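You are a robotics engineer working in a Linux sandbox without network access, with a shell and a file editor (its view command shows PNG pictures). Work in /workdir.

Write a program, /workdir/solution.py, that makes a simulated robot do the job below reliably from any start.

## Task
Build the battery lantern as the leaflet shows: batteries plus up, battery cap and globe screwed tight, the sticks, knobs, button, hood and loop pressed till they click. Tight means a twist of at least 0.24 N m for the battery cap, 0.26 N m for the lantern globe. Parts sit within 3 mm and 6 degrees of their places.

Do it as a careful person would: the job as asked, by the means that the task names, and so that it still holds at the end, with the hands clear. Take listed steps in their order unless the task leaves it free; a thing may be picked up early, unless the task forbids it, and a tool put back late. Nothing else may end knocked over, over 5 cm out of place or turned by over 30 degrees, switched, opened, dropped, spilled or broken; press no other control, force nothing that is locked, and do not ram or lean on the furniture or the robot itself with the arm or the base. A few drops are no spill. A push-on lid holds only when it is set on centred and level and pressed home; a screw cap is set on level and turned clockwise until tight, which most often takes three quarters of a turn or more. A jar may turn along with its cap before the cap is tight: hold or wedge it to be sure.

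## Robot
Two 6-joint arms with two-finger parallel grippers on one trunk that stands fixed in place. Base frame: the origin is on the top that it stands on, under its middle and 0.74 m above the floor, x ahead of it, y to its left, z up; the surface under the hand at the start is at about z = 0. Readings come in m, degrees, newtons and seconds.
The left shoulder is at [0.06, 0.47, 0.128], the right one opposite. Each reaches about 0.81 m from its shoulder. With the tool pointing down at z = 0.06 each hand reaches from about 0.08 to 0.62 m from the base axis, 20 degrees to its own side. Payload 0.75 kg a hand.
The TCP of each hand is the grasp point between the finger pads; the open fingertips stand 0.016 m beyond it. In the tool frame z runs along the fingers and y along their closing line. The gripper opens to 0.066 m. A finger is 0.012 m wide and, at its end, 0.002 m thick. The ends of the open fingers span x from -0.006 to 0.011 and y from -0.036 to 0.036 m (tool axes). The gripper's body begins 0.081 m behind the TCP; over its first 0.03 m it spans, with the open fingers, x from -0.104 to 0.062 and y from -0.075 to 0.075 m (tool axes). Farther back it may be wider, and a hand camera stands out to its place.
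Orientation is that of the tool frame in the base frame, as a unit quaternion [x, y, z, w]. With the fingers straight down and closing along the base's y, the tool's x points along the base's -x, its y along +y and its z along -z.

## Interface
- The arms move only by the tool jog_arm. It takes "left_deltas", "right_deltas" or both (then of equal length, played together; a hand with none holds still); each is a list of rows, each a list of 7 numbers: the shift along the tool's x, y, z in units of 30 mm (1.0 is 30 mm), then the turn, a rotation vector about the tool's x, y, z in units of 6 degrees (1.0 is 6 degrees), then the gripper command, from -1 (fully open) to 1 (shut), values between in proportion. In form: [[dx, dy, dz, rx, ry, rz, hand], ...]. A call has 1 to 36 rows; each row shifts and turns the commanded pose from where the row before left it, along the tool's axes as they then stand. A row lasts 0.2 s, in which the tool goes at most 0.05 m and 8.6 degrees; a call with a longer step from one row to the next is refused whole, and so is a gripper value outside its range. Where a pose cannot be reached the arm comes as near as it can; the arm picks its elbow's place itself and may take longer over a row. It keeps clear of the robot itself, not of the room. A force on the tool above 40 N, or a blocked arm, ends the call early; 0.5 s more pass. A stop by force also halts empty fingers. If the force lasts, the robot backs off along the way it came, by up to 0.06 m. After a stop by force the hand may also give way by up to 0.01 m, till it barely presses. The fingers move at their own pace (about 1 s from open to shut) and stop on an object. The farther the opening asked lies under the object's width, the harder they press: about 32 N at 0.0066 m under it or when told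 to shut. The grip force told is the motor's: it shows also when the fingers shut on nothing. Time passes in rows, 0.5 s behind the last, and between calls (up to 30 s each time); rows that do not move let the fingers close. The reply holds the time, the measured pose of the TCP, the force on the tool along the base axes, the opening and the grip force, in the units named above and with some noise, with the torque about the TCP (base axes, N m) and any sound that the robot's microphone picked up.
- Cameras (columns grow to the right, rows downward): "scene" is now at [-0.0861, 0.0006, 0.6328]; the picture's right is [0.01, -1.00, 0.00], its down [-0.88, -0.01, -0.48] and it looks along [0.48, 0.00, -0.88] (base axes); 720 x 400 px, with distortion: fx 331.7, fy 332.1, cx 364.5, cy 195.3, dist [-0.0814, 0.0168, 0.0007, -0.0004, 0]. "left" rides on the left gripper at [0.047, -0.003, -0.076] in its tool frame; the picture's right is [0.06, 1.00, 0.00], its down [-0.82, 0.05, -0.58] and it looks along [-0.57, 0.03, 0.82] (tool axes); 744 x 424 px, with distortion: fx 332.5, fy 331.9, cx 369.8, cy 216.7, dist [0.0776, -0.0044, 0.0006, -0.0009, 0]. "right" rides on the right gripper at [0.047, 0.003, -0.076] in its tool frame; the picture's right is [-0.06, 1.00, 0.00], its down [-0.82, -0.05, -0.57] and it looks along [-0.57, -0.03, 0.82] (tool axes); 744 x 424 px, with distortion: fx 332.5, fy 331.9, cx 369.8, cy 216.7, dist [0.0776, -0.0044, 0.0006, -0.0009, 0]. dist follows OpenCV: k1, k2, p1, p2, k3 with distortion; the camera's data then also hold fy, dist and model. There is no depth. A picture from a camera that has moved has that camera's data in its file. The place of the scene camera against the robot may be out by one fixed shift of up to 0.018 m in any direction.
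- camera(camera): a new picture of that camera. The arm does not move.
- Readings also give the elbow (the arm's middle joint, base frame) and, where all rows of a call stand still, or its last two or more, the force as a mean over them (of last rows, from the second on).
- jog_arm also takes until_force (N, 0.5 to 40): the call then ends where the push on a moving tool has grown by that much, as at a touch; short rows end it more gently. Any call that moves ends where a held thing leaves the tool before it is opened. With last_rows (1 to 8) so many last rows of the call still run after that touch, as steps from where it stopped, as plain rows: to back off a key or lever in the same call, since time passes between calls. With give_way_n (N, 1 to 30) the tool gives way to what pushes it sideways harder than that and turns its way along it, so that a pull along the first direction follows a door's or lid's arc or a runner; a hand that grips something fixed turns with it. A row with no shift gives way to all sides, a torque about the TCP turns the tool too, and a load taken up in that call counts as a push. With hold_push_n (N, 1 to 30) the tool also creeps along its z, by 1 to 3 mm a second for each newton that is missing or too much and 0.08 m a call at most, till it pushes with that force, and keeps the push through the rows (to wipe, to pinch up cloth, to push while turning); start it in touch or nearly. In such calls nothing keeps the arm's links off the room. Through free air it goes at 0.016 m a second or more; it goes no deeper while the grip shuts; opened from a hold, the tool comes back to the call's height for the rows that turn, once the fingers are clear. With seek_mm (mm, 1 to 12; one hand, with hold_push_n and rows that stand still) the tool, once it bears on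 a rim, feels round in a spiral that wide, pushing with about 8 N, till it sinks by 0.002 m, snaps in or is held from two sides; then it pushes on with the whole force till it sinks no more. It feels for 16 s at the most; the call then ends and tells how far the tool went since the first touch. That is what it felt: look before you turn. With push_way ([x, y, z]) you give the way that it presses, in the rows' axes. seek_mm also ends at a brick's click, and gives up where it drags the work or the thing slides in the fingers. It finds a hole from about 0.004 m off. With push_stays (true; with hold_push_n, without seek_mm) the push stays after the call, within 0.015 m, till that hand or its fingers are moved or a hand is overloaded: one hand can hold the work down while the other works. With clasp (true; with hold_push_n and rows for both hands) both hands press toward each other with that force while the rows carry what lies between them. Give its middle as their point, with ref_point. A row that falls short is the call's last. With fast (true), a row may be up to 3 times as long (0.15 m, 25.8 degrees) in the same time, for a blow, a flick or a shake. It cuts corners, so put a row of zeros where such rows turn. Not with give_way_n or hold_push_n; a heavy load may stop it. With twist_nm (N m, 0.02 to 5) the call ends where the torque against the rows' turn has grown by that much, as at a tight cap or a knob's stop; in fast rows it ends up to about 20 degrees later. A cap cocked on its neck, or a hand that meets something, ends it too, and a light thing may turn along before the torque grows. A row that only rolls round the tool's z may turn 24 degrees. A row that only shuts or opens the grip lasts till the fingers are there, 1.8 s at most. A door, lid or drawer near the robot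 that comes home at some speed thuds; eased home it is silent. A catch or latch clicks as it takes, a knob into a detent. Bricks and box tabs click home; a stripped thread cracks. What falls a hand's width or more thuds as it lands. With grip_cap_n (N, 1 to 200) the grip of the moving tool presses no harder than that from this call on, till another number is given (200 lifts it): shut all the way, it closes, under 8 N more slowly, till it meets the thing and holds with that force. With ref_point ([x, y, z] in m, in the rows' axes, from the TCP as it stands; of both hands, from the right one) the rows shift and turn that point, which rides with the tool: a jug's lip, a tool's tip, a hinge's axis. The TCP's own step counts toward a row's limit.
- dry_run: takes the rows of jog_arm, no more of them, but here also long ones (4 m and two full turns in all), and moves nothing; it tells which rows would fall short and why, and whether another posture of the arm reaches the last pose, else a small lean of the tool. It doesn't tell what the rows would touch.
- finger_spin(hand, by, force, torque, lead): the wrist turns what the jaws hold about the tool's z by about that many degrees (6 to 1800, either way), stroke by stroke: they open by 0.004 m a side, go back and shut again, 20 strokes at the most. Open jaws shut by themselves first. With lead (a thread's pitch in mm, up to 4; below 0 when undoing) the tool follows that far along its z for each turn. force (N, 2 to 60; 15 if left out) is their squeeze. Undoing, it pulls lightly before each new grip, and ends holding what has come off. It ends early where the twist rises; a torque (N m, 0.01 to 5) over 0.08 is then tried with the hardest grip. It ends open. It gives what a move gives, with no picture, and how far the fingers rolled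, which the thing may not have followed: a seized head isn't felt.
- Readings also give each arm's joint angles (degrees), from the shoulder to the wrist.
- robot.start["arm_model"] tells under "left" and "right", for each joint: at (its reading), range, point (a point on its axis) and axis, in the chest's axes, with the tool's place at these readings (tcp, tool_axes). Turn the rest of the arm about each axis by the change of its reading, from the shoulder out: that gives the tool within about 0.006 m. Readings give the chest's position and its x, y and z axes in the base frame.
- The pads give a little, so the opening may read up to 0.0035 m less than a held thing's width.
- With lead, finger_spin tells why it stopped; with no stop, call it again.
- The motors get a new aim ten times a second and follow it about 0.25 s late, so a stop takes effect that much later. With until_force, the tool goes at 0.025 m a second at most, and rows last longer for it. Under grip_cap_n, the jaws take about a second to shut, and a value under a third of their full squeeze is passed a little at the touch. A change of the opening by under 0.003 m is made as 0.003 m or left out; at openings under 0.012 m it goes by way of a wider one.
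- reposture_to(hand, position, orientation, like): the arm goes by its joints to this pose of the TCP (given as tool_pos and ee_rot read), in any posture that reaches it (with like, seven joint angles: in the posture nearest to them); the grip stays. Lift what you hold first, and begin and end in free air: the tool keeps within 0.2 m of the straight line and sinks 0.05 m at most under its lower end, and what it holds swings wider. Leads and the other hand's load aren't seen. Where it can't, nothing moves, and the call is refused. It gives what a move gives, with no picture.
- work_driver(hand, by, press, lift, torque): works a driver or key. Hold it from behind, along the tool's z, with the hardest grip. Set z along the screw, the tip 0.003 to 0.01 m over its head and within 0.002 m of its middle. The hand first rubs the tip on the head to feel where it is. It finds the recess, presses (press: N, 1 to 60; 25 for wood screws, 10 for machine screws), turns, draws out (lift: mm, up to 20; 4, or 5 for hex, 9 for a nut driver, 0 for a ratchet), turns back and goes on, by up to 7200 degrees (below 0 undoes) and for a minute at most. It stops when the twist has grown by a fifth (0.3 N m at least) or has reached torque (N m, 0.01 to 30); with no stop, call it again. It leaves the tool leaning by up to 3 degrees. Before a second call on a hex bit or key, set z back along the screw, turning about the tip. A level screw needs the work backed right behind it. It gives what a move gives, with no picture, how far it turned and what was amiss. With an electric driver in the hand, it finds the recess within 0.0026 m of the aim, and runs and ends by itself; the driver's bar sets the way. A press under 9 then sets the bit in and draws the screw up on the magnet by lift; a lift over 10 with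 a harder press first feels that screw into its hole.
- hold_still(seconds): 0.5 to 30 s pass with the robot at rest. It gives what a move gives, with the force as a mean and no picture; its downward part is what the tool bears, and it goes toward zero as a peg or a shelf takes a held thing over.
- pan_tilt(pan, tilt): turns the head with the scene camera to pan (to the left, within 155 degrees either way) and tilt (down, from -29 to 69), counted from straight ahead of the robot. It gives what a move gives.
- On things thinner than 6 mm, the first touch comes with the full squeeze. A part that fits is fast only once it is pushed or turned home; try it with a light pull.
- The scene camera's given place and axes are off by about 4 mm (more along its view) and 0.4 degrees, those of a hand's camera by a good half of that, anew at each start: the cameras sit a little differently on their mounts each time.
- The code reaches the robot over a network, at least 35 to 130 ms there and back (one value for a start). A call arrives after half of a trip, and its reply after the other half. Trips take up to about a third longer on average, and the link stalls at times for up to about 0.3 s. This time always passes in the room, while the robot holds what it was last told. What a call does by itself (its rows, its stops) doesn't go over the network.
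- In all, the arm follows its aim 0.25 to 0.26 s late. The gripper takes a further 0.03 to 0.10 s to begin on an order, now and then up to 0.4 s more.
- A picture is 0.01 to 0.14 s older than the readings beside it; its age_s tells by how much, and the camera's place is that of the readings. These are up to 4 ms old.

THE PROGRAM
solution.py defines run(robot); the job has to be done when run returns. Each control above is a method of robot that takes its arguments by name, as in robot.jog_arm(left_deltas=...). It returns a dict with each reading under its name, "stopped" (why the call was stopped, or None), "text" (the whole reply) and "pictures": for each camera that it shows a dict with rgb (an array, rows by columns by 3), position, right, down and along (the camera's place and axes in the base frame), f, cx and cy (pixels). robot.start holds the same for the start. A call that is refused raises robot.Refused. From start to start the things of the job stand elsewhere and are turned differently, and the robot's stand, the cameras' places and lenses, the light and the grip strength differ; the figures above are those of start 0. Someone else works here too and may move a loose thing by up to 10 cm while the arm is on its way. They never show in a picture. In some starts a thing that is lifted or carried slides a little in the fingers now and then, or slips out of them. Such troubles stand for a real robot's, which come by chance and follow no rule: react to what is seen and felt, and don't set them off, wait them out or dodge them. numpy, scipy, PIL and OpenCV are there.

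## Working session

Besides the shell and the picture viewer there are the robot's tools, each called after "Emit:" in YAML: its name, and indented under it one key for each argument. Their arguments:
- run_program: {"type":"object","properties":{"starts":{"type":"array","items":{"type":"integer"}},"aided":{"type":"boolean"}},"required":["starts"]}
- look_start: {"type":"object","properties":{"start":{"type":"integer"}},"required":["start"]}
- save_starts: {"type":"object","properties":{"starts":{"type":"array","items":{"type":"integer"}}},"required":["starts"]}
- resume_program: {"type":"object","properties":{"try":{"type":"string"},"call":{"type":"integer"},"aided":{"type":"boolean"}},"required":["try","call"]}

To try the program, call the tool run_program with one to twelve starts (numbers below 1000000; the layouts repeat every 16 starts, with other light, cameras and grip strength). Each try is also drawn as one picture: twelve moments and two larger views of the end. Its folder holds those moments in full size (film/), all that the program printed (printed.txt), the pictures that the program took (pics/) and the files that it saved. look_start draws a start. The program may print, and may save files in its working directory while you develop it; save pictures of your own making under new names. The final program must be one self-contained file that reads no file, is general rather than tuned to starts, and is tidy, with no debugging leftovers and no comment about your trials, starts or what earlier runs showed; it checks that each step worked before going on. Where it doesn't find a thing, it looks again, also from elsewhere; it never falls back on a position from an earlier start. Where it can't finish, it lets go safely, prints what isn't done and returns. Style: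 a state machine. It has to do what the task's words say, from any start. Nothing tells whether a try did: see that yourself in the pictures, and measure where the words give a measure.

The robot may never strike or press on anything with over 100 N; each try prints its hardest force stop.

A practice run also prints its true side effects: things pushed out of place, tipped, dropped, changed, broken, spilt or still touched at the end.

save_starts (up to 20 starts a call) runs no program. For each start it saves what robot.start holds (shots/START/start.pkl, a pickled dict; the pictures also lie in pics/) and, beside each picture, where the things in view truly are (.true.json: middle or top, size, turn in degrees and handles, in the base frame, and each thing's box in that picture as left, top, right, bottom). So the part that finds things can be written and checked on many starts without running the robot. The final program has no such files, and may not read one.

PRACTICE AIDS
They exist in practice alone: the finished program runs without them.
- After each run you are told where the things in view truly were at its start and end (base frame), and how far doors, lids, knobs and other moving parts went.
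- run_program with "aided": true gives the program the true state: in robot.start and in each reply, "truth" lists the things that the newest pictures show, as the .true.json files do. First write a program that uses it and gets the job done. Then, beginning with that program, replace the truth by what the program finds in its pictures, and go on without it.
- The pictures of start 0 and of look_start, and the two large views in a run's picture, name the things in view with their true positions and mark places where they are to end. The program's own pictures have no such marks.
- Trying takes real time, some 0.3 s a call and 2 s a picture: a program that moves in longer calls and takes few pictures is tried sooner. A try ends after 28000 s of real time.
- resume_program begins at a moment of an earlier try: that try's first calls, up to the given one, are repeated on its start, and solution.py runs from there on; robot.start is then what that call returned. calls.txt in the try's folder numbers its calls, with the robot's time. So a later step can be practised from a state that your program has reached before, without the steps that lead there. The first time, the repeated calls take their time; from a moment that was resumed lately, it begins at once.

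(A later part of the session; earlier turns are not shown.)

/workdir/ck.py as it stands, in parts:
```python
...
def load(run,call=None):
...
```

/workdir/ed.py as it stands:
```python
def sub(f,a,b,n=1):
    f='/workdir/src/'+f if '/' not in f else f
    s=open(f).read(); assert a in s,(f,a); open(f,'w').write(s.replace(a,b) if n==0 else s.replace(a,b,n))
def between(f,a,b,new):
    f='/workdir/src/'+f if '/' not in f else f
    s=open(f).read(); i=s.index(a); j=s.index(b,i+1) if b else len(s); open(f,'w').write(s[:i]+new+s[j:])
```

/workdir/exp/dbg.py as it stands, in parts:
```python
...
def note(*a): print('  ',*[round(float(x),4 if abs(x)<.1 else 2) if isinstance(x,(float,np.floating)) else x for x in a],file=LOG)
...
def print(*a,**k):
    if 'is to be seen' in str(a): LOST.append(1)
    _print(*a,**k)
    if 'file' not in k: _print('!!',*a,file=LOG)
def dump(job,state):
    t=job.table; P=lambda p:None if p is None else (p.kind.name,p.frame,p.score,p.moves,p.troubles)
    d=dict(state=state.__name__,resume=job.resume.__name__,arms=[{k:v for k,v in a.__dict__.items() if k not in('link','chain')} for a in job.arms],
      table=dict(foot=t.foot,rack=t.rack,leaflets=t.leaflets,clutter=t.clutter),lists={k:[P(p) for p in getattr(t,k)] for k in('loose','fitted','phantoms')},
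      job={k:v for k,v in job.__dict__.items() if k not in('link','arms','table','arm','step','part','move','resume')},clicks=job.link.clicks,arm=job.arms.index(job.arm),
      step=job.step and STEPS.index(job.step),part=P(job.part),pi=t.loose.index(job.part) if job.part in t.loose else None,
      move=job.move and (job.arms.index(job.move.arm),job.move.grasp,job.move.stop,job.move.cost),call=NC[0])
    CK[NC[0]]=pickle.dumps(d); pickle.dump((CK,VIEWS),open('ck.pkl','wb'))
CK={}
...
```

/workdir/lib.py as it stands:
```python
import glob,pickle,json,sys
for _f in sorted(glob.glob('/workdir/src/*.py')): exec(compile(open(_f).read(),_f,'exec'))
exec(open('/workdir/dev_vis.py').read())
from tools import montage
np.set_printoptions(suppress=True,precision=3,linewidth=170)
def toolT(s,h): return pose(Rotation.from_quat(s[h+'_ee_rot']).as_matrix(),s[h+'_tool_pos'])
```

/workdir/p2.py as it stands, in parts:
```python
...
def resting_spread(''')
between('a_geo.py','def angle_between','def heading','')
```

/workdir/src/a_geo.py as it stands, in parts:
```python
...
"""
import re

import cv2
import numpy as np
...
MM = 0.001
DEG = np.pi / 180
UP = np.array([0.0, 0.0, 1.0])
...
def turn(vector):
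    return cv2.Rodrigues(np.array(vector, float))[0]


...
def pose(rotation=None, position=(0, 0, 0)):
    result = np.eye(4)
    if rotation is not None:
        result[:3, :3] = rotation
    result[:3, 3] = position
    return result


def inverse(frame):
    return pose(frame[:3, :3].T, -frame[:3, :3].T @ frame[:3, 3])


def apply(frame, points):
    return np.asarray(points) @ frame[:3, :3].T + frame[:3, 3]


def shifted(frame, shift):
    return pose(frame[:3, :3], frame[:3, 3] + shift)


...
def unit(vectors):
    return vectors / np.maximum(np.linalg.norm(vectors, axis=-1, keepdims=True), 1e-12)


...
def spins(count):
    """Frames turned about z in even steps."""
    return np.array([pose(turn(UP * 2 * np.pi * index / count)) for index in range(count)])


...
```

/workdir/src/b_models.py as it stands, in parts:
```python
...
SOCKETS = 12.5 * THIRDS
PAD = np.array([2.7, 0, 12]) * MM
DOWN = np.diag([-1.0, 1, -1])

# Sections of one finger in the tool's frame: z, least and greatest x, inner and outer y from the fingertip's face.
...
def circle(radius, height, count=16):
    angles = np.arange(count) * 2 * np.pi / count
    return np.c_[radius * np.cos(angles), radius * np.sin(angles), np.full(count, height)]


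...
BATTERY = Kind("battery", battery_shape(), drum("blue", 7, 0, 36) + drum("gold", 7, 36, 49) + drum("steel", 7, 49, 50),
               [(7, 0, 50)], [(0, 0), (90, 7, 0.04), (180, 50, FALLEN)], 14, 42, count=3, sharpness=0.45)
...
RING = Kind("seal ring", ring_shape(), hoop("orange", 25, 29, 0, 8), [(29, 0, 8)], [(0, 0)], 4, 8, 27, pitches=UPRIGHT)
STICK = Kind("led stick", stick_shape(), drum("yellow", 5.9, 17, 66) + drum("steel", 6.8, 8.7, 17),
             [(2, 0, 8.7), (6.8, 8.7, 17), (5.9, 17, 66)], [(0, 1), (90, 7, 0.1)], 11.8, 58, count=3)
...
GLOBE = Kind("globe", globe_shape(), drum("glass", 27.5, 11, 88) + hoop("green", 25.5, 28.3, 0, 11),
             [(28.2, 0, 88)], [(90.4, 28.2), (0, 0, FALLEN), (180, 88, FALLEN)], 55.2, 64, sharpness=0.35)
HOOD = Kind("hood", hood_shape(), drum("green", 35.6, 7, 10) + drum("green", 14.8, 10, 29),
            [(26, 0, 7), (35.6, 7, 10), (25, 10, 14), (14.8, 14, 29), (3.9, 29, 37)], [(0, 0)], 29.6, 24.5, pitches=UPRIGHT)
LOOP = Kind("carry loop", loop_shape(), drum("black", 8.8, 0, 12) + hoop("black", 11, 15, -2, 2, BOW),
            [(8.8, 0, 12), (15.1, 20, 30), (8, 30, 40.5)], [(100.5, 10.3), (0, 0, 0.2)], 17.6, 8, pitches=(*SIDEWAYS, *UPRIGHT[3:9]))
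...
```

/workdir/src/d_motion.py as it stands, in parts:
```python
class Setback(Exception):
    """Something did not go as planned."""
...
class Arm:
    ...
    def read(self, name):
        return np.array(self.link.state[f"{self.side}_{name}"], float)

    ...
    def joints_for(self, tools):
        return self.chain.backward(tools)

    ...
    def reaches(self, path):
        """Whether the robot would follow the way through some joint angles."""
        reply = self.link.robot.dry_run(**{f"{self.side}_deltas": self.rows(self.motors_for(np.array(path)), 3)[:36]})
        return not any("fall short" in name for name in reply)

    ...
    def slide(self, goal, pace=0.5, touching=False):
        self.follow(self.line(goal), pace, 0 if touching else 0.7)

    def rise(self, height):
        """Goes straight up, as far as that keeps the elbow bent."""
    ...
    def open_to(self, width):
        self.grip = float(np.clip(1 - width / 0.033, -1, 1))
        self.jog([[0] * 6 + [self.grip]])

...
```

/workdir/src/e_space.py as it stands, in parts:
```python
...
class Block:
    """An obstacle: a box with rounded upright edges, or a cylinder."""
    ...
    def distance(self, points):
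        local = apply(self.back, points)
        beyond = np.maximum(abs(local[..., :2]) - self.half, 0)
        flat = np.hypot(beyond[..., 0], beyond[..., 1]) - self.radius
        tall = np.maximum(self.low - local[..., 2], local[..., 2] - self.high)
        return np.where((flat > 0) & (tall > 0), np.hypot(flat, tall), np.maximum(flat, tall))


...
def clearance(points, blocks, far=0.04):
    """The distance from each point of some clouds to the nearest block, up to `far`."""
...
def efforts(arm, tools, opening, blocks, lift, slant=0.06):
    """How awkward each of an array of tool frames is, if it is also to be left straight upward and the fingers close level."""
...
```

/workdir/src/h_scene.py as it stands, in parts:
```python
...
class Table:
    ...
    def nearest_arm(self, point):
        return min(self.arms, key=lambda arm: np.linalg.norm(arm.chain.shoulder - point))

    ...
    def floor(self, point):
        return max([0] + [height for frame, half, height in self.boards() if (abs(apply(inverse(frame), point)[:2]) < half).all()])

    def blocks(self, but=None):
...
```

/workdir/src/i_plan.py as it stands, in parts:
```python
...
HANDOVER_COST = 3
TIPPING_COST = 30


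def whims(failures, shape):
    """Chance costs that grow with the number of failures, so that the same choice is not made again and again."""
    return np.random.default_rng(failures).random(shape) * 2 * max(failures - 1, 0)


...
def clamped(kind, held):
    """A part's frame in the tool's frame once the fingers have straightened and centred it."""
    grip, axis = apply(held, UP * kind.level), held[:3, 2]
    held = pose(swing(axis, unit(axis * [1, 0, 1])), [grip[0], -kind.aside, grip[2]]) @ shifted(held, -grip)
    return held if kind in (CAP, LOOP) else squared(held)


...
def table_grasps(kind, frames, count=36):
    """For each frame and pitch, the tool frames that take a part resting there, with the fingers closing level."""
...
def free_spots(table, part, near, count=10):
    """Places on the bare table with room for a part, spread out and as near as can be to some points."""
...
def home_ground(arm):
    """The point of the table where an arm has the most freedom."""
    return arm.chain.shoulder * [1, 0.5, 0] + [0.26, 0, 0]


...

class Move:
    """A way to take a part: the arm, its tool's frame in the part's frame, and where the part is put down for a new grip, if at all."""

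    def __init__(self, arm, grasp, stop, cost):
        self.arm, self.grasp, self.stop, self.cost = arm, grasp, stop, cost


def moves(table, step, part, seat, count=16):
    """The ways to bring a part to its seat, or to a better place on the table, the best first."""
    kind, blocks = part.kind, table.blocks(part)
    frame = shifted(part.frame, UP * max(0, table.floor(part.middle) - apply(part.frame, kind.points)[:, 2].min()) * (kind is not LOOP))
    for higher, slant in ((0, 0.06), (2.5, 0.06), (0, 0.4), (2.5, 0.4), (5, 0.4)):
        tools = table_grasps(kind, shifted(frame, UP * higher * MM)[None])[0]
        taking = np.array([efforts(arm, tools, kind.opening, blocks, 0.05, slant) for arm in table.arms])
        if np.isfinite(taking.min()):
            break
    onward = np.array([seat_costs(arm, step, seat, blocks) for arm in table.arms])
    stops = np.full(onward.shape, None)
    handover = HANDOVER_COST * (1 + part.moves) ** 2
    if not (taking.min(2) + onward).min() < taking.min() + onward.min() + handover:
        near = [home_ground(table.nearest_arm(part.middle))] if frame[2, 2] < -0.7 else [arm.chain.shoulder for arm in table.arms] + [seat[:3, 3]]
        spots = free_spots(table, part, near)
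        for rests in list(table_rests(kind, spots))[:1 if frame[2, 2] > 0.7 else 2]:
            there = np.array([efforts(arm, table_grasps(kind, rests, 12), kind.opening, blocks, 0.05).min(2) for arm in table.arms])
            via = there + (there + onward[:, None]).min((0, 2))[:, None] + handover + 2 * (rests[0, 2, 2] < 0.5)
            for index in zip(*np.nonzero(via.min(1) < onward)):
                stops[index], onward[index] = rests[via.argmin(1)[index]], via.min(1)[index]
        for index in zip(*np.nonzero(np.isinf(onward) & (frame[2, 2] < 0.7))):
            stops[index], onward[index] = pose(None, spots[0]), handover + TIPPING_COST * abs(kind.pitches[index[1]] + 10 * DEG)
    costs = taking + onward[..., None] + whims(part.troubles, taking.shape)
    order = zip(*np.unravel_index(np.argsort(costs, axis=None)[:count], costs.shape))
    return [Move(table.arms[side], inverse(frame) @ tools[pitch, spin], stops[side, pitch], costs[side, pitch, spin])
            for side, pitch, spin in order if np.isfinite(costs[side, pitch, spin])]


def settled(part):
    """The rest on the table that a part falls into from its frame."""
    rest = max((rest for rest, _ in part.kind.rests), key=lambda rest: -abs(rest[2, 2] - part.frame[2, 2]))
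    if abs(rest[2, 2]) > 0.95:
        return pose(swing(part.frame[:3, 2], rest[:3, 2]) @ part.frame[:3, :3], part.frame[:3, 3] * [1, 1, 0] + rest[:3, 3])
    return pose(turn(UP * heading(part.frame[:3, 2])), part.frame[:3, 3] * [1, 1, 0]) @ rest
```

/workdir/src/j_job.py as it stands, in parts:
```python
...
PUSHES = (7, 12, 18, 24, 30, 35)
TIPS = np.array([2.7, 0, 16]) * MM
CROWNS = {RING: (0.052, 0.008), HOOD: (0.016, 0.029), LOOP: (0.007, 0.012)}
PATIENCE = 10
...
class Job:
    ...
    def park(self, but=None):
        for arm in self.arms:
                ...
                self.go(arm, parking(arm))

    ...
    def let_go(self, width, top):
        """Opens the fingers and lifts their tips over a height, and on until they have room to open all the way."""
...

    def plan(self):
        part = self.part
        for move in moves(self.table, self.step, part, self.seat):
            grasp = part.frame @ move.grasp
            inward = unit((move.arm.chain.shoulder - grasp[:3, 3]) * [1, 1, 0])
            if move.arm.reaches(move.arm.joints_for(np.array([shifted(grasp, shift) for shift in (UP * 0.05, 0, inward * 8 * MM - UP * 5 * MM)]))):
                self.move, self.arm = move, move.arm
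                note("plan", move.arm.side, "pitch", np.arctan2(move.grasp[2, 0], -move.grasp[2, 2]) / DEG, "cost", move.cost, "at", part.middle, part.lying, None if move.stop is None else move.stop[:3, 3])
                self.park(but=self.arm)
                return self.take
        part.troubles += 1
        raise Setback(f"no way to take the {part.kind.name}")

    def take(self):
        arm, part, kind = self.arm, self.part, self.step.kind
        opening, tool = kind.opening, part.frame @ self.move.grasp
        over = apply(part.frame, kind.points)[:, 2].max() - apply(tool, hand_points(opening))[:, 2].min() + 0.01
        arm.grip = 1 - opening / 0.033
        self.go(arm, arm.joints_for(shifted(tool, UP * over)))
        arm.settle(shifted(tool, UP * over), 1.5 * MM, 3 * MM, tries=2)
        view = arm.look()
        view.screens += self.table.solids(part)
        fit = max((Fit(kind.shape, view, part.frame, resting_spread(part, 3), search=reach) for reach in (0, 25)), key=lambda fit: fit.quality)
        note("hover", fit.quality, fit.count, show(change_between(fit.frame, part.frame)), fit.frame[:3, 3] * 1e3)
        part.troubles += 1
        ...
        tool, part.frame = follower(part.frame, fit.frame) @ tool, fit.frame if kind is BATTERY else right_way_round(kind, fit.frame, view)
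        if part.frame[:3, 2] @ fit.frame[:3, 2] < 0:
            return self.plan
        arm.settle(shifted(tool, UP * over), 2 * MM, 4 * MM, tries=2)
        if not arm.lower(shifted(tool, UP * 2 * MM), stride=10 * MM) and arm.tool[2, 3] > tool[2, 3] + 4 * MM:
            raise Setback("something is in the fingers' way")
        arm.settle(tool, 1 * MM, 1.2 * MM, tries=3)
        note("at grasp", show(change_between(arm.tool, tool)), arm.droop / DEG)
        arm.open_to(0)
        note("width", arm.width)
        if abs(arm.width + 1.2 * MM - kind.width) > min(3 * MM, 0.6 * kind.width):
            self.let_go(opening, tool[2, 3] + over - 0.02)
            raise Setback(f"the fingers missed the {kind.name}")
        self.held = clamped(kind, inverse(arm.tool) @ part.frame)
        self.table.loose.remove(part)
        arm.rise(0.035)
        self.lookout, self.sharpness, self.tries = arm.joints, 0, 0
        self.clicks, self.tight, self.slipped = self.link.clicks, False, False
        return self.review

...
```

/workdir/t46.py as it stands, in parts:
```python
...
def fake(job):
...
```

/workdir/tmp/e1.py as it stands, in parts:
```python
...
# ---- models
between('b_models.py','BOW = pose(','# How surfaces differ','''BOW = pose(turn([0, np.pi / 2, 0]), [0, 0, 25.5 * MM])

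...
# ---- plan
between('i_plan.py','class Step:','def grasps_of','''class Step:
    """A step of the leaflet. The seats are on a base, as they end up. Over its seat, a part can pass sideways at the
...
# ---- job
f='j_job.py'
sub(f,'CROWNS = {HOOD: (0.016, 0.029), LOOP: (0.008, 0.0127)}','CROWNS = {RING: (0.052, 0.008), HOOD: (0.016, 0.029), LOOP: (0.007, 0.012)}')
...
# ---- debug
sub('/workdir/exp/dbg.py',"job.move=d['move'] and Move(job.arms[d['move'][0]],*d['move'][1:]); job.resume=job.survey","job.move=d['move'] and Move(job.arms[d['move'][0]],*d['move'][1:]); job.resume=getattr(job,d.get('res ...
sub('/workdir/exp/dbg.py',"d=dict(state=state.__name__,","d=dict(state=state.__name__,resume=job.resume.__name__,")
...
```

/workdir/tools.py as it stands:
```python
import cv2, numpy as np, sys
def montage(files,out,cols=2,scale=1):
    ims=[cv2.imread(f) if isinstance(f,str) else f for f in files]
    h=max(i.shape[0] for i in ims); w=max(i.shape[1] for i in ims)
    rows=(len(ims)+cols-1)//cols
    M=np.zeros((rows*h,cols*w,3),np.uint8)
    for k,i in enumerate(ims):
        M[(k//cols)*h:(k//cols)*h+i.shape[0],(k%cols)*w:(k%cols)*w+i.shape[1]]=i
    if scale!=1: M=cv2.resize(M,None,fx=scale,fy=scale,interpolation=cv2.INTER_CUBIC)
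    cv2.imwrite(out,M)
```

```bash
cd /workdir && cat > t61.py <<'E'
# parts dropped at random near the lantern and the rack: which of them have no grasp?
import lib,ck,time,collections
from ck import *
from t46 import fake,Got
lib.note=lambda *a:None; lib.show=lambda x:x
def dense(kind): return np.vstack([circle(r,z,16) for r,a,b in kind.profile for z in np.linspace(a,b,6)])
def drop(job,rng):
    kind,t=job.step.kind,job.table; blocks=t.blocks(job.part); pts=dense(kind)
    while True:
        c=(t.foot if rng.random()<.6 else t.rack)[:3,3]; at=(c+rng.normal(0,.11,3))*[1,1,0]
        rests=[r for r,_ in kind.rests]
        rest=rests[0] if kind in(GLOBE,RING,HOOD) else rests[1] if kind in(BATTERY,STICK) else rests[rng.integers(2)]
        f=pose(turn(UP*rng.random()*7),at+UP*t.floor(at))@shifted(rest,-apply(rest,kind.middle)*[1,1,0])
        ok=lambda f:clearance(apply(f,pts)[None],blocks).min()>-0.0006
        if not ok(f): continue
        if abs(f[2,2])<.1 and kind is not LOOP:
            w=unit(np.cross(UP,f[:3,2]))*rng.choice([-1,1])*.001
            for _ in range(int(rng.exponential(60))):
                if not ok(shifted(f,w)) or t.floor(apply(f,kind.middle)+w)!=t.floor(at): break
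                f=shifted(f,w)
        if apply(f,kind.middle)[0]<.56 and apply(f,kind.middle)[0]>-.05: return f
def takeable(job):
    part=job.part; kind=part.kind; blocks=job.table.blocks(part)
    for higher,slant in ((0,.06),(2.5,.06),(5,.4)):
        tools=table_grasps(kind,shifted(part.frame,UP*higher*MM)[None])[0]
        if np.isfinite(min(efforts(a,tools,kind.opening,blocks,.05,slant).min() for a in job.arms)): return higher
if __name__=='__main__':
    rng=np.random.default_rng(0); res=collections.defaultdict(collections.Counter); bad=[]
    for n in (65,67,69,70,72,75):
        run=f'042_start{n}'; CK,_=pickle.load(open(f'runs/{run}/ck.pkl','rb'))
        for c,b in CK.items():
            if pickle.loads(b)['state']=='take':
                job,_=load(run,c); fake(job)
                for _ in range(8):
                    job.part.frame=drop(job,rng); h=takeable(job); res[job.step.kind.name][h]+=1
                    if h is None or h>0: bad.append((run,c,job.part.frame,h))
    for k,v in res.items(): print(k,dict(v))
    pickle.dump(bad,open('tmp/bad.pkl','wb'))
E
time python t61.py
```

```text
black knob {0: 31, None: 15, 5: 1, 2.5: 1}
red button {0: 32, 5: 2, None: 10, 2.5: 4}
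white knob {5: 2, 0: 42, None: 9, 2.5: 3}
battery {None: 50, 5: 8, 0: 107, 2.5: 3}
battery cap {0: 42, None: 5, 5: 1}
seal ring {0: 46, None: 2}
led stick {0: 97, None: 36, 2.5: 7, 5: 4}
reflector cap {0: 43, None: 2, 2.5: 3}
globe {0: 43, None: 4, 5: 1}
hood {0: 46, None: 2}
carry loop {None: 13, 0: 32, 2.5: 2, 5: 1}
real	3m46.157s
user	3m45.395s
sys	0m0.624s
```

```bash
cd /workdir && cat > t62.py <<'E'
import lib,ck,time,collections,copy
from ck import *
from t46 import fake,Got
from t61 import dense
bad=pickle.load(open('tmp/bad.pkl','rb')); J={}
def getjob(run,c,f):
    if (run,c) not in J: J[run,c]=load(run,c)[0]; fake(J[run,c])
    job=J[run,c]; job.part.frame=f; return job
def tk(job,level,gap):
    part=job.part; kind=copy.copy(part.kind); blocks=job.table.blocks(part)
    tools=table_grasps(part.kind,(part.frame@pose(None,UP*(level-kind.level)))[None])[0]
    return np.isfinite(min(efforts(a,tools,min(kind.width+gap*MM,.066),blocks,.05,.06).min() for a in job.arms))
if __name__=='__main__':
    res=collections.defaultdict(collections.Counter); rest=[]
    for run,c,f,h in bad:
        if h==2.5: continue
        job=getjob(run,c,f); k=job.part.kind
        levels={'battery':(8,25),'led stick':(24,41),'globe':(20,42)}.get(k.name,())
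        o='tight' if tk(job,k.level,7) else 'level' if any(tk(job,l*MM,14) for l in levels) else 'both' if any(tk(job,l*MM,7) for l in levels) else 'no'
        res[k.name][o]+=1
        if o=='no':
            m=job.part.middle; t=job.table; rest.append((run,c,f))
            print(k.name,'lying' if job.part.lying else 'up','floor',t.floor(m),'foot',(apply(inverse(t.foot),m)[:2]*1e3).round(),'rack',(apply(inverse(t.rack),m)[:2]*1e3).round(),m[:2].round(2))
    for k,v in res.items(): print(k,dict(v))
    pickle.dump(rest,open('tmp/bad2.pkl','wb'))
E
time python t62.py | sort | awk '{print}' | cut -c1-110
```

```text
battery cap lying floor 0 foot [151. 208.] rack [ 58. -43.] [0.46 0.18]
battery cap lying floor 0 foot [229. -92.] rack [ 139. -340.] [ 0.54 -0.22]
battery cap lying floor 0 foot [242. 145.] rack [ 146. -104.] [0.51 0.17]
battery cap lying floor 0 foot [289. 242.] rack [195.  -6.] [0.56 0.11]
battery cap up floor 0 foot [202. -42.] rack [ 110. -290.] [ 0.47 -0.02]
battery cap up floor 0 foot [274. 229.] rack [181. -19.] [0.54 0.1 ]
battery cap {'no': 6}
battery lying floor 0 foot [  95. -187.] rack [   2. -437.] [ 0.36 -0.17]
battery lying floor 0 foot [ 24. -72.] rack [ -69. -323.] [ 0.29 -0.05]
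battery lying floor 0 foot [ 25. 206.] rack [-68. -44.] [0.3  0.08]
battery lying floor 0 foot [ 28. 206.] rack [-69. -45.] [0.29 0.23]
battery lying floor 0 foot [ 47. 122.] rack [ -43. -128.] [0.31 0.14]
battery lying floor 0 foot [ 48. 331.] rack [-44.  80.] [0.27 0.3 ]
battery lying floor 0 foot [ 52. 169.] rack [-41. -81.] [0.32 0.04]
battery lying floor 0 foot [-196.   95.] rack [-287. -154.] [0.07 0.12]
battery lying floor 0 foot [-38.  66.] rack [-132. -185.] [0.18 0.03]
battery lying floor 0 foot [-5. 66.] rack [ -97. -184.] [ 0.31 -0.06]
battery lying floor 0 foot [-76.  11.] rack [-167. -239.] [0.19 0.03]
battery lying floor 0 foot [-76.  45.] rack [-168. -206.] [ 0.2  -0.09]
battery lying floor 0 foot [120. 295.] rack [27. 44.] [0.43 0.26]
battery lying floor 0 foot [193. -85.] rack [ 100. -336.] [ 0.41 -0.12]
battery lying floor 0 foot [195. 176.] rack [102. -75.] [0.41 0.14]
battery lying floor 0 foot [203. 151.] rack [ 109. -100.] [0.51 0.12]
battery lying floor 0 foot [203. 186.] rack [110. -65.] [0.51 0.15]
battery lying floor 0 foot [213. 222.] rack [120. -26.] [0.53 0.1 ]
battery lying floor 0 foot [214. 121.] rack [ 121. -128.] [ 0.48 -0.01]
battery lying floor 0 foot [227. 186.] rack [131. -62.] [0.49 0.21]
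battery lying floor 0 foot [241. 225.] rack [148. -26.] [0.55 0.19]
battery lying floor 0 foot [243. 178.] rack [147. -71.] [0.51 0.2 ]
battery lying floor 0 foot [258. -77.] rack [ 165. -328.] [ 0.48 -0.11]
battery lying floor 0 foot [265.  69.] rack [ 172. -182.] [0.48 0.04]
battery lying floor 0 foot [292. 168.] rack [201. -84.] [0.56 0.19]
battery lying floor 0 foot [40. 65.] rack [ -55. -186.] [0.3  0.09]
battery lying floor 0.006 foot [-36.  54.] rack [-130. -196.] [0.18 0.02]
battery lying floor 0.006 foot [67. 22.] rack [ -27. -228.] [0.33 0.05]
battery lying floor 0.01 foot [ 57. 284.] rack [-36.  34.] [0.37 0.25]
battery lying floor 0.01 foot [ 73. 224.] rack [-24. -27.] [0.33 0.25]
battery lying floor 0.01 foot [ 87. 263.] rack [-6. 13.] [0.36 0.13]
battery {'no': 31, 'level': 22, 'both': 2, 'tight': 3}
black knob lying floor 0 foot [  11. -262.] rack [ -83. -512.] [ 0.32 -0.29]
black knob lying floor 0 foot [  70. -240.] rack [ -20. -489.] [ 0.34 -0.37]
black knob lying floor 0 foot [ 168. -166.] rack [  75. -417.] [ 0.43 -0.15]
black knob lying floor 0 foot [ 23. 263.] rack [-71.  13.] [0.29 0.13]
black knob lying floor 0 foot [ 42. 331.] rack [-57.  80.] [0.3  0.36]
black knob lying floor 0 foot [ 65. 171.] rack [-31. -80.] [0.33 0.2 ]
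black knob lying floor 0 foot [ 78. 160.] rack [-18. -90.] [0.34 0.18]
black knob lying floor 0 foot [ 82. 169.] rack [-11. -81.] [0.35 0.04]
black knob lying floor 0 foot [117. 219.] rack [ 24. -32.] [0.43 0.19]
black knob lying floor 0 foot [197. 198.] rack [107. -53.] [0.46 0.22]
black knob lying floor 0 foot [199. 133.] rack [ 108. -118.] [0.46 0.15]
black knob lying floor 0 foot [206. 178.] rack [113. -73.] [0.43 0.15]
black knob lying floor 0 foot [216. 133.] rack [ 124. -115.] [0.49 0.  ]
black knob lying floor 0 foot [235.  46.] rack [ 142. -205.] [0.55 0.01]
black knob lying floor 0.006 foot [63. 47.] rack [ -31. -204.] [0.37 0.02]
black knob up floor 0 foot [257. 112.] rack [ 164. -138.] [0.48 0.08]
black knob {'no': 16}
carry loop lying floor 0 foot [ -4. -72.] rack [ -97. -322.] [ 0.22 -0.1 ]
carry loop lying floor 0 foot [-203.  115.] rack [-296. -135.] [0.02 0.08]
carry loop lying floor 0 foot [101.  35.] rack [   7. -216.] [0.41 0.  ]
carry loop lying floor 0 foot [173. -13.] rack [  81. -262.] [ 0.44 -0.14]
carry loop lying floor 0 foot [213. 156.] rack [120. -95.] [0.43 0.12]
carry loop lying floor 0.006 foot [ 22. -60.] rack [ -72. -310.] [ 0.24 -0.09]
carry loop up floor 0 foot [ 20. 220.] rack [-73. -29.] [0.33 0.09]
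carry loop up floor 0 foot [126. 272.] rack [33. 21.] [0.35 0.24]
carry loop up floor 0 foot [179. 214.] rack [ 86. -34.] [0.49 0.09]
carry loop up floor 0 foot [204.   3.] rack [ 111. -246.] [0.47 0.03]
carry loop up floor 0 foot [316. -18.] rack [ 223. -269.] [ 0.54 -0.05]
carry loop up floor 0 foot [52. 73.] rack [ -39. -178.] [0.32 0.09]
carry loop up floor 0.01 foot [ 72. 190.] rack [-18. -60.] [0.34 0.21]
carry loop {'no': 13, 'tight': 1}
globe lying floor 0 foot [201.  30.] rack [ 107. -218.] [0.47 0.06]
globe lying floor 0 foot [210.  23.] rack [ 118. -225.] [ 0.52 -0.1 ]
globe {'level': 3, 'no': 2}
hood up floor 0 foot [ 219. -127.] rack [ 125. -378.] [ 0.53 -0.16]
hood up floor 0 foot [222. 180.] rack [130. -68.] [0.53 0.05]
hood {'no': 2}
led stick lying floor 0 foot [ 20. -65.] rack [ -71. -315.] [ 0.29 -0.2 ]
led stick lying floor 0 foot [ 22. 250.] rack [-68.  -1.] [0.29 0.27]
led stick lying floor 0 foot [ 285. -187.] rack [ 194. -434.] [ 0.55 -0.16]
led stick lying floor 0 foot [ 60. 170.] rack [-30. -81.] [0.32 0.19]
led stick lying floor 0 foot [ 66. -65.] rack [ -26. -316.] [ 0.33 -0.04]
led stick lying floor 0 foot [-120. -160.] rack [-211. -413.] [ 0.15 -0.14]
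led stick lying floor 0 foot [-207.  -16.] rack [-301. -266.] [ 0.1  -0.05]
led stick lying floor 0 foot [-35.  66.] rack [-126. -184.] [ 0.28 -0.06]
led stick lying floor 0 foot [-47.  65.] rack [-142. -187.] [0.22 0.09]
led stick lying floor 0 foot [136. 606.] rack [ 40. 358.] [0.45 0.48]
led stick lying floor 0 foot [191. 140.] rack [  98. -111.] [0.41 0.11]
led stick lying floor 0 foot [221.  43.] rack [ 127. -205.] [0.49 0.07]
led stick lying floor 0 foot [224. 137.] rack [ 131. -114.] [0.54 0.11]
led stick lying floor 0 foot [224. 176.] rack [131. -72.] [0.49 0.05]
led stick lying floor 0 foot [252.   3.] rack [ 161. -248.] [0.52 0.02]
led stick lying floor 0 foot [281. 204.] rack [185. -43.] [0.54 0.23]
led stick lying floor 0 foot [291. -36.] rack [ 199. -288.] [ 0.55 -0.02]
led stick lying floor 0.006 foot [38. 53.] rack [ -55. -198.] [0.26 0.02]
led stick lying floor 0.01 foot [ 76. 301.] rack [-17.  51.] [0.3  0.27]
led stick {'no': 19, 'level': 18, 'both': 2, 'tight': 1}
red button lying floor 0 foot [ 3. 65.] rack [ -88. -184.] [ 0.32 -0.06]
red button lying floor 0 foot [ 57. -66.] rack [ -37. -316.] [ 0.37 -0.1 ]
red button lying floor 0 foot [-116.  131.] rack [-209. -119.] [ 0.15 -0.  ]
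red button lying floor 0 foot [-57.  66.] rack [-148. -184.] [0.21 0.09]
red button lying floor 0 foot [120.  79.] rack [  29. -171.] [0.38 0.1 ]
red button lying floor 0 foot [142.  80.] rack [  50. -169.] [ 0.41 -0.05]
red button lying floor 0 foot [166.  71.] rack [  72. -180.] [0.48 0.04]
red button lying floor 0 foot [189. 237.] rack [ 96. -11.] [0.5  0.11]
red button lying floor 0 foot [211. 102.] rack [ 116. -147.] [0.47 0.13]
red button lying floor 0.01 foot [ 46. 185.] rack [-51. -66.] [0.31 0.21]
red button lying floor 0.01 foot [ 52. 315.] rack [-41.  66.] [0.36 0.19]
red button up floor 0 foot [206. 169.] rack [115. -82.] [0.47 0.19]
red button {'no': 12}
reflector cap up floor 0 foot [205. 193.] rack [108. -55.] [0.47 0.22]
reflector cap up floor 0 foot [224. 111.] rack [ 131. -139.] [0.44 0.08]
reflector cap {'no': 2}
seal ring up floor 0 foot [236. 144.] rack [ 143. -106.] [0.46 0.11]
seal ring up floor 0 foot [282. 141.] rack [ 186. -106.] [0.55 0.17]
seal ring {'no': 2}
white knob lying floor 0 foot [ 213. -129.] rack [ 122. -377.] [ 0.48 -0.1 ]
white knob lying floor 0 foot [ 32. 162.] rack [-61. -88.] [0.25 0.13]
white knob lying floor 0 foot [ 55. -66.] rack [ -36. -316.] [ 0.33 -0.2 ]
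white knob lying floor 0 foot [-244.  113.] rack [-336. -138.] [ 0.07 -0.02]
white knob lying floor 0 foot [218. 171.] rack [127. -80.] [0.48 0.19]
white knob lying floor 0 foot [220. 181.] rack [127. -70.] [0.53 0.15]
white knob lying floor 0 foot [239.  -6.] rack [ 148. -254.] [ 0.55 -0.13]
white knob lying floor 0 foot [248.  44.] rack [ 155. -207.] [0.47 0.01]
white knob lying floor 0.006 foot [-35.  55.] rack [-128. -195.] [0.18 0.02]
white knob up floor 0 foot [215. 239.] rack [118. -10.] [0.48 0.27]
white knob up floor 0 foot [245. 164.] rack [154. -87.] [0.51 0.18]
white knob {'no': 11}
real	0m23.474s
user	0m23.066s
sys	0m0.464s
```

```bash
cd /workdir && cat > tmp/p.py <<'E'
from ed import *
between('i_plan.py','class Move:','def moves(','''class Move:
    """A way to handle a part: the arm, its tool's frame in the part's frame, the fingers' opening, and either the stop at
    which the part is put down for a new grip, or the stroke by which it is shoved, or neither if it goes to its seat."""

    def __init__(self, arm, grasp, opening, stop=None, stroke=None):
        self.arm, self.grasp, self.opening, self.stop, self.stroke = arm, grasp, opening, stop, stroke


def cheapest(costs, count):
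    """The indices of the least finite costs of an array."""
    return [index for index in zip(*np.unravel_index(np.argsort(costs, axis=None)[:count], costs.shape)) if np.isfinite(costs[index])]


def afloat(table, part):
    """A part's frame, lifted out of the floor if it was measured too low."""
    depth = table.floor(part.middle) - apply(part.frame, part.kind.points)[:, 2].min()
    return shifted(part.frame, UP * max(depth, 0) * (part.kind is not LOOP))


''')
between('i_plan.py','''    kind, blocks = part.kind, table.blocks(part)
    frame = shifted(part.frame, UP * max(0''','''        tools = table_grasps(kind, shifted(frame, UP * higher''','''    kind, blocks, frame = part.kind, table.blocks(part), afloat(table, part)
    for higher, slant in ((0, 0.06), (2.5, 0.06), (0, 0.4), (2.5, 0.4)):
''')
between('i_plan.py','''    order = zip(*np.unravel_index''','''def settled''','''    return [Move(table.arms[side], inverse(frame) @ tools[pitch, spin], kind.opening, stops[side, pitch])
            for side, pitch, spin in cheapest(costs, count)]


def makeshifts(table, part):
    """Ways to take a part out of a tight place by any grip that there is room for, the best first."""
    kind, frame, opening = part.kind, afloat(table, part), min(part.kind.width + 8 * MM, 0.066)
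    lowest = kind.profile[kind.profile[:, 1] < kind.level, 1].max() + 8 * MM
    shifts = np.linspace(0, lowest - kind.level, 3) if part.lying else np.array([0, 2.5, 5]) * MM
    tools = table_grasps(kind, np.array([frame @ pose(None, UP * shift) for shift in shifts]))
    costs = np.array([efforts(arm, tools, opening, table.blocks(part), 0.05) for arm in table.arms])
    stop = pose(None, free_spots(table, part, [home_ground(table.nearest_arm(part.middle))], 1)[0])
    return [Move(table.arms[side], inverse(frame) @ tools[tuple(index)], opening, stop)
            for side, *index in cheapest(costs + whims(part.troubles, costs.shape), 6)]


def shoves(table, part):
    """Ways to shove a part into the open with the closed fingertips, the best first."""
    kind, blocks, frame, floor = part.kind, table.blocks(part), afloat(table, part), table.floor(part.middle)
    own, middle = [Block(frame, *section) for section in kind.profile], part.middle * [1, 1, 0] + UP * floor
    walls = [block for block in blocks if block.distance(middle - UP * MM) > 0]
    body, pushes = apply(frame, kind.points), []
    for way in circle(1, 0, 24):
        spare = clearance(body + np.linspace(0, SHOVE, 7)[:, None, None] * way, walls).min(1)
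        if spare.min() > min(spare[0], 0) - 1 * MM and spare[-1] > spare[0] + 4 * MM:
            across = np.cross(UP, way)
            for lane, height in product(np.linspace(-0.8, 0.8, 5), np.array([4, 8, 12]) * MM):
                trail = middle + across * lane * ((body - middle) @ across).max() + UP * height - np.arange(0.06, 0, -MM)[:, None] * way * [1, 1, 0]
                gaps_behind = clearance(trail[None], own)[0]
                start = trail[(gaps_behind < 7 * MM).argmax()]
                if gaps_behind.min() < 0 and clearance(start[None, None], walls).min() > 1.5 * MM:
                    pushes.append((2 * abs(lane) + 0.4 * height / MM - 200 * spare[-1], start, way * (SHOVE + 5 * MM)))
    pushes = sorted(pushes, key=lambda push: push[0])[:30]
    leans = np.array([pose(turn(axis * lean * DEG) @ DOWN) for lean, count in ((0, 1), (20, 4), (40, 4)) for axis in circle(1, 0, count)])
    turns = (spins(8)[:, None] @ leans @ pose(None, -TIPS)).reshape(-1, 4, 4)
    tools = np.array([[pose(None, start + stroke * share) @ turns for _, start, stroke in pushes] for share in (0, 0.5, 1)]).reshape(3, -1, len(turns), 4, 4)
    costs = np.array([np.maximum(efforts(arm, tools[0], 0, blocks + own, 0.05, 1), efforts(arm, tools[1:], 0, blocks, 0.05, 1).max(0))
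                      for arm in table.arms]) + np.reshape([push[0] for push in pushes], (-1, 1))
    return [Move(table.arms[side], inverse(frame) @ tools[0, push, spin], 0, stroke=pushes[push][2])
            for side, push, spin in cheapest(costs + whims(part.troubles, costs.shape), 6)]


''')
sub('i_plan.py','TIPPING_COST = 30\n','TIPPING_COST = 30\nSHOVE = 0.03\n')
sub('j_job.py','TIPS = np.array([2.7, 0, 16]) * MM\n','')
sub('b_models.py','PAD = np.array([2.7, 0, 12]) * MM\n','PAD = np.array([2.7, 0, 12]) * MM\nTIPS = np.array([2.7, 0, 16]) * MM\n')
sub('a_geo.py','import re\n','import re\nfrom itertools import product\n')
between('j_job.py','    def plan(self):','''        over = apply(part.frame, kind.points)''','''    def plan(self):
        """Picks a way to the seat or, where there is none or it keeps failing, a way out of the place where the part is."""
        table, part = self.table, self.part
        planners = [lambda table, part: moves(table, self.step, part, self.seat), makeshifts, shoves]
        for move in (move for planner in planners[::-1 if part.troubles % 4 == 3 else 1] for move in planner(table, part)):
            grasp = part.frame @ move.grasp
            inward = unit((move.arm.chain.shoulder - grasp[:3, 3]) * [1, 1, 0])
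            if move.arm.reaches(move.arm.joints_for(np.array([shifted(grasp, shift) for shift in (UP * 0.05, 0, inward * 8 * MM - UP * 5 * MM)]))):
                self.move, self.arm = move, move.arm
                note("plan", move.arm.side, "pitch", np.arctan2(move.grasp[2, 0], -move.grasp[2, 2]) / DEG, "open", move.opening, "at", part.middle, part.lying, None if move.stop is None else move.stop[:3, 3], move.stroke)
                self.park(but=self.arm)
                return self.approach
        part.troubles += 1
        raise Setback(f"no way to take the {part.kind.name}")

    def approach(self):
        """Brings the fingers down to the part, after a last look from right over it."""
        arm, part, kind = self.arm, self.part, self.step.kind
        opening, tool = self.move.opening, part.frame @ self.move.grasp
''')
between('j_job.py','''        arm.open_to(0)
        note("width", arm.width)''','''        self.held = clamped(''','''        return self.take if self.move.stroke is None else self.shove

    def shove(self):
        arm, part = self.arm, self.part
        arm.slide(shifted(arm.tool, self.move.stroke), 0.1, touching=True)
        note("shoved", arm.tool[:3, 3], arm.read("force"))
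        part.frame, part.troubles = shifted(part.frame, unit(self.move.stroke) * SHOVE), 0
        arm.slide(shifted(arm.tool, -unit(self.move.stroke) * 4 * MM), touching=True)
        arm.rise(0.05)
        self.setbacks += 1
        return self.survey if self.setbacks < PATIENCE else self.finish

    def take(self):
        arm, part, kind = self.arm, self.part, self.step.kind
        arm.open_to(0)
        note("width", arm.width)
        if abs(arm.width + 1.2 * MM - kind.width) > min(3 * MM, 0.6 * kind.width):
            self.let_go(self.move.opening, apply(part.frame, kind.points)[:, 2].max())
            raise Setback(f"the fingers missed the {kind.name}")
''')
sub('/workdir/exp/dbg.py','job.move.grasp,job.move.stop,job.move.cost)','job.move.grasp,job.move.opening,job.move.stop,job.move.stroke)')
E
PYTHONPATH=. python tmp/p.py; cat > t63.py <<'E'
import lib,ck,time,collections,copy
from ck import *
from t62 import getjob,bad
res=collections.defaultdict(collections.Counter); T=[]
for run,c,f,h in bad:
    if h==2.5: continue
    job=getjob(run,c,f); k=job.part.kind; t=job.table; m=job.part.middle
    far=apply(inverse(t.foot),m)[0]>.185
    o='grip' if lib.makeshifts(t,job.part) else None
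    if not o:
        t0=time.time(); S=lib.shoves(t,job.part); T.append(time.time()-t0); o='shove' if S else 'no'
        if S: tool=job.part.frame@S[0].grasp; x=f'h {apply(tool,TIPS)[2]*1e3-t.floor(m)*1e3:.0f} tilt {np.arccos(-tool[2,2])*57.3:.0f} axis {np.arccos(abs(unit(S[0].stroke)@f[:3,2]))*57.3:.0f}'
        if not far or not S: print(o,x if S else '',k.name,'lying' if job.part.lying else 'up','floor',t.floor(m),'foot',(apply(inverse(t.foot),m)[:2]*1e3).round(),'rack',(apply(inverse(t.rack),m)[:2]*1e3).round(),m[:2].round(2))
    res[far][o]+=1
print(dict(res),np.mean(T),max(T))
E
time python t63.py | sort | cut -c1-140
```

```text
no  battery cap lying floor 0 foot [229. -92.] rack [ 139. -340.] [ 0.54 -0.22]
no  battery cap lying floor 0 foot [242. 145.] rack [ 146. -104.] [0.51 0.17]
no  battery cap lying floor 0 foot [289. 242.] rack [195.  -6.] [0.56 0.11]
no  battery cap up floor 0 foot [274. 229.] rack [181. -19.] [0.54 0.1 ]
no  battery lying floor 0 foot [193. -85.] rack [ 100. -336.] [ 0.41 -0.12]
no  battery lying floor 0 foot [213. 222.] rack [120. -26.] [0.53 0.1 ]
no  battery lying floor 0 foot [214. 121.] rack [ 121. -128.] [ 0.48 -0.01]
no  battery lying floor 0 foot [227. 186.] rack [131. -62.] [0.49 0.21]
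no  battery lying floor 0 foot [241. 225.] rack [148. -26.] [0.55 0.19]
no  battery lying floor 0 foot [243. 178.] rack [147. -71.] [0.51 0.2 ]
no  battery lying floor 0 foot [258. -77.] rack [ 165. -328.] [ 0.48 -0.11]
no  battery lying floor 0 foot [265.  69.] rack [ 172. -182.] [0.48 0.04]
no  battery lying floor 0 foot [292. 168.] rack [201. -84.] [0.56 0.19]
no  battery lying floor 0.01 foot [ 57. 284.] rack [-36.  34.] [0.37 0.25]
no  black knob lying floor 0 foot [197. 198.] rack [107. -53.] [0.46 0.22]
no  black knob lying floor 0 foot [199. 133.] rack [ 108. -118.] [0.46 0.15]
no  black knob lying floor 0 foot [206. 178.] rack [113. -73.] [0.43 0.15]
no  black knob lying floor 0 foot [216. 133.] rack [ 124. -115.] [0.49 0.  ]
no  black knob lying floor 0 foot [235.  46.] rack [ 142. -205.] [0.55 0.01]
no  black knob up floor 0 foot [257. 112.] rack [ 164. -138.] [0.48 0.08]
no  carry loop lying floor 0 foot [213. 156.] rack [120. -95.] [0.43 0.12]
no  carry loop up floor 0 foot [ 20. 220.] rack [-73. -29.] [0.33 0.09]
no  carry loop up floor 0 foot [179. 214.] rack [ 86. -34.] [0.49 0.09]
no  carry loop up floor 0 foot [204.   3.] rack [ 111. -246.] [0.47 0.03]
no  carry loop up floor 0 foot [316. -18.] rack [ 223. -269.] [ 0.54 -0.05]
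no  globe lying floor 0 foot [201.  30.] rack [ 107. -218.] [0.47 0.06]
no  globe lying floor 0 foot [210.  23.] rack [ 118. -225.] [ 0.52 -0.1 ]
no  hood up floor 0 foot [ 219. -127.] rack [ 125. -378.] [ 0.53 -0.16]
no  hood up floor 0 foot [222. 180.] rack [130. -68.] [0.53 0.05]
no  led stick lying floor 0 foot [ 285. -187.] rack [ 194. -434.] [ 0.55 -0.16]
no  led stick lying floor 0 foot [191. 140.] rack [  98. -111.] [0.41 0.11]
no  led stick lying floor 0 foot [221.  43.] rack [ 127. -205.] [0.49 0.07]
no  led stick lying floor 0 foot [224. 137.] rack [ 131. -114.] [0.54 0.11]
no  led stick lying floor 0 foot [224. 176.] rack [131. -72.] [0.49 0.05]
no  led stick lying floor 0 foot [252.   3.] rack [ 161. -248.] [0.52 0.02]
no  led stick lying floor 0 foot [281. 204.] rack [185. -43.] [0.54 0.23]
no  led stick lying floor 0 foot [291. -36.] rack [ 199. -288.] [ 0.55 -0.02]
no  red button lying floor 0 foot [189. 237.] rack [ 96. -11.] [0.5  0.11]
no  red button lying floor 0 foot [211. 102.] rack [ 116. -147.] [0.47 0.13]
no  red button up floor 0 foot [206. 169.] rack [115. -82.] [0.47 0.19]
no  reflector cap up floor 0 foot [205. 193.] rack [108. -55.] [0.47 0.22]
no  reflector cap up floor 0 foot [224. 111.] rack [ 131. -139.] [0.44 0.08]
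no  seal ring up floor 0 foot [236. 144.] rack [ 143. -106.] [0.46 0.11]
no  seal ring up floor 0 foot [282. 141.] rack [ 186. -106.] [0.55 0.17]
no  white knob lying floor 0 foot [ 213. -129.] rack [ 122. -377.] [ 0.48 -0.1 ]
no  white knob lying floor 0 foot [218. 171.] rack [127. -80.] [0.48 0.19]
no  white knob lying floor 0 foot [220. 181.] rack [127. -70.] [0.53 0.15]
no  white knob lying floor 0 foot [239.  -6.] rack [ 148. -254.] [ 0.55 -0.13]
no  white knob lying floor 0 foot [248.  44.] rack [ 155. -207.] [0.47 0.01]
no  white knob up floor 0 foot [215. 239.] rack [118. -10.] [0.48 0.27]
no  white knob up floor 0 foot [245. 164.] rack [154. -87.] [0.51 0.18]
shove h 12 tilt 0 axis 43 black knob lying floor 0 foot [117. 219.] rack [ 24. -32.] [0.43 0.19]
shove h 12 tilt 0 axis 48 red button lying floor 0 foot [ 57. -66.] rack [ -37. -316.] [ 0.37 -0.1 ]
shove h 12 tilt 0 axis 59 battery lying floor 0 foot [ 24. -72.] rack [ -69. -323.] [ 0.29 -0.05]
shove h 12 tilt 0 axis 59 black knob lying floor 0 foot [ 78. 160.] rack [-18. -90.] [0.34 0.18]
shove h 12 tilt 0 axis 61 black knob lying floor 0 foot [ 42. 331.] rack [-57.  80.] [0.3  0.36]
shove h 12 tilt 0 axis 63 black knob lying floor 0 foot [ 65. 171.] rack [-31. -80.] [0.33 0.2 ]
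shove h 12 tilt 0 axis 69 battery lying floor 0 foot [-5. 66.] rack [ -97. -184.] [ 0.31 -0.06]
shove h 12 tilt 0 axis 71 battery lying floor 0 foot [-38.  66.] rack [-132. -185.] [0.18 0.03]
shove h 12 tilt 0 axis 74 black knob lying floor 0 foot [  11. -262.] rack [ -83. -512.] [ 0.32 -0.29]
shove h 12 tilt 0 axis 74 black knob lying floor 0 foot [ 82. 169.] rack [-11. -81.] [0.35 0.04]
shove h 12 tilt 0 axis 77 battery lying floor 0 foot [ 59. -66.] rack [ -32. -315.] [ 0.33 -0.2 ]
shove h 12 tilt 0 axis 81 battery lying floor 0 foot [ 28. 206.] rack [-69. -45.] [0.29 0.23]
shove h 12 tilt 0 axis 83 battery lying floor 0 foot [-76.  45.] rack [-168. -206.] [ 0.2  -0.09]
shove h 12 tilt 0 axis 83 led stick lying floor 0 foot [ 22. 250.] rack [-68.  -1.] [0.29 0.27]
shove h 12 tilt 0 axis 87 led stick lying floor 0 foot [ 60. 170.] rack [-30. -81.] [0.32 0.19]
shove h 12 tilt 20 axis 24 red button lying floor 0 foot [ 3. 65.] rack [ -88. -184.] [ 0.32 -0.06]
shove h 12 tilt 20 axis 25 black knob lying floor 0 foot [ 23. 263.] rack [-71.  13.] [0.29 0.13]
shove h 12 tilt 20 axis 69 red button lying floor 0 foot [-57.  66.] rack [-148. -184.] [0.21 0.09]
shove h 12 tilt 20 axis 77 white knob lying floor 0 foot [ 55. -66.] rack [ -36. -316.] [ 0.33 -0.2 ]
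shove h 12 tilt 20 axis 79 led stick lying floor 0 foot [ 20. -65.] rack [ -71. -315.] [ 0.29 -0.2 ]
shove h 12 tilt 20 axis 86 led stick lying floor 0 foot [-47.  65.] rack [-142. -187.] [0.22 0.09]
shove h 12 tilt 20 axis 88 battery lying floor 0 foot [-76.  11.] rack [-167. -239.] [0.19 0.03]
shove h 12 tilt 20 axis 89 led stick lying floor 0 foot [-35.  66.] rack [-126. -184.] [ 0.28 -0.06]
shove h 12 tilt 40 axis 90 carry loop up floor 0.01 foot [ 72. 190.] rack [-18. -60.] [0.34 0.21]
shove h 4 tilt 0 axis 25 white knob lying floor 0 foot [ 32. 162.] rack [-61. -88.] [0.25 0.13]
shove h 4 tilt 0 axis 47 battery lying floor 0.006 foot [67. 22.] rack [ -27. -228.] [0.33 0.05]
shove h 4 tilt 0 axis 50 battery lying floor 0 foot [ 25. 206.] rack [-68. -44.] [0.3  0.08]
shove h 4 tilt 0 axis 56 led stick lying floor 0 foot [  71. -187.] rack [ -22. -438.] [ 0.33 -0.17]
shove h 4 tilt 0 axis 62 white knob lying floor 0.006 foot [-35.  55.] rack [-128. -195.] [0.18 0.02]
shove h 4 tilt 20 axis 19 black knob lying floor 0.006 foot [63. 47.] rack [ -31. -204.] [0.37 0.02]
shove h 4 tilt 20 axis 22 red button lying floor 0 foot [142.  80.] rack [  50. -169.] [ 0.41 -0.05]
shove h 4 tilt 20 axis 29 carry loop lying floor 0 foot [-203.  115.] rack [-296. -135.] [0.02 0.08]
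shove h 4 tilt 20 axis 32 battery lying floor 0.006 foot [-36.  54.] rack [-130. -196.] [0.18 0.02]
shove h 4 tilt 20 axis 33 battery lying floor 0 foot [-196.   95.] rack [-287. -154.] [0.07 0.12]
shove h 4 tilt 20 axis 39 red button lying floor 0 foot [166.  71.] rack [  72. -180.] [0.48 0.04]
shove h 4 tilt 20 axis 44 white knob lying floor 0 foot [-244.  113.] rack [-336. -138.] [ 0.07 -0.02]
shove h 4 tilt 20 axis 49 red button lying floor 0.01 foot [ 52. 315.] rack [-41.  66.] [0.36 0.19]
shove h 4 tilt 20 axis 54 battery lying floor 0 foot [  95. -187.] rack [   2. -437.] [ 0.36 -0.17]
shove h 4 tilt 20 axis 56 led stick lying floor 0 foot [136. 606.] rack [ 40. 358.] [0.45 0.48]
shove h 4 tilt 20 axis 56 red button lying floor 0.01 foot [ 46. 185.] rack [-51. -66.] [0.31 0.21]
shove h 4 tilt 20 axis 59 black knob lying floor 0 foot [  70. -240.] rack [ -20. -489.] [ 0.34 -0.37]
shove h 4 tilt 20 axis 63 battery lying floor 0 foot [ 52. 169.] rack [-41. -81.] [0.32 0.04]
shove h 4 tilt 20 axis 68 carry loop lying floor 0.006 foot [ 22. -60.] rack [ -72. -310.] [ 0.24 -0.09]
shove h 4 tilt 20 axis 68 red button lying floor 0 foot [120.  79.] rack [  29. -171.] [0.38 0.1 ]
shove h 4 tilt 20 axis 70 battery lying floor 0 foot [ 48. 331.] rack [-44.  80.] [0.27 0.3 ]
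shove h 4 tilt 20 axis 83 battery lying floor 0.01 foot [ 87. 263.] rack [-6. 13.] [0.36 0.13]
shove h 4 tilt 20 axis 83 carry loop lying floor 0 foot [173. -13.] rack [  81. -262.] [ 0.44 -0.14]
shove h 4 tilt 40 axis 41 red button lying floor 0 foot [-116.  131.] rack [-209. -119.] [ 0.15 -0.  ]
shove h 4 tilt 40 axis 90 carry loop up floor 0 foot [126. 272.] rack [33. 21.] [0.35 0.24]
shove h 8 tilt 0 axis 40 battery lying floor 0 foot [40. 65.] rack [ -55. -186.] [0.3  0.09]
shove h 8 tilt 0 axis 58 led stick lying floor 0 foot [ 66. -65.] rack [ -26. -316.] [ 0.33 -0.04]
shove h 8 tilt 0 axis 63 battery lying floor 0 foot [ 47. 122.] rack [ -43. -128.] [0.31 0.14]
shove h 8 tilt 0 axis 89 led stick lying floor 0 foot [-120. -160.] rack [-211. -413.] [ 0.15 -0.14]
shove h 8 tilt 20 axis 28 black knob lying floor 0 foot [ 168. -166.] rack [  75. -417.] [ 0.43 -0.15]
shove h 8 tilt 20 axis 32 battery lying floor 0 foot [120. 295.] rack [27. 44.] [0.43 0.26]
shove h 8 tilt 20 axis 48 led stick lying floor 0.006 foot [38. 53.] rack [ -55. -198.] [0.26 0.02]
shove h 8 tilt 20 axis 58 carry loop lying floor 0 foot [ -4. -72.] rack [ -97. -322.] [ 0.22 -0.1 ]
shove h 8 tilt 20 axis 59 led stick lying floor 0 foot [-207.  -16.] rack [-301. -266.] [ 0.1  -0.05]
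shove h 8 tilt 20 axis 60 carry loop lying floor 0 foot [101.  35.] rack [   7. -216.] [0.41 0.  ]
shove h 8 tilt 20 axis 68 led stick lying floor 0.01 foot [ 76. 301.] rack [-17.  51.] [0.3  0.27]
shove h 8 tilt 20 axis 71 led stick lying floor 0 foot [-67. -67.] rack [-158. -317.] [ 0.25 -0.2 ]
shove h 8 tilt 20 axis 9 battery lying floor 0.01 foot [ 73. 224.] rack [-24. -27.] [0.33 0.25]
{np.True_: Counter({'no': 48, 'grip': 7, 'shove': 3}), np.False_: Counter({'shove': 62, 'grip': 45, 'no': 3})} 3.6699651253634484 13.3592538
real	7m29.061s
user	7m5.494s
sys	0m52.614s
```

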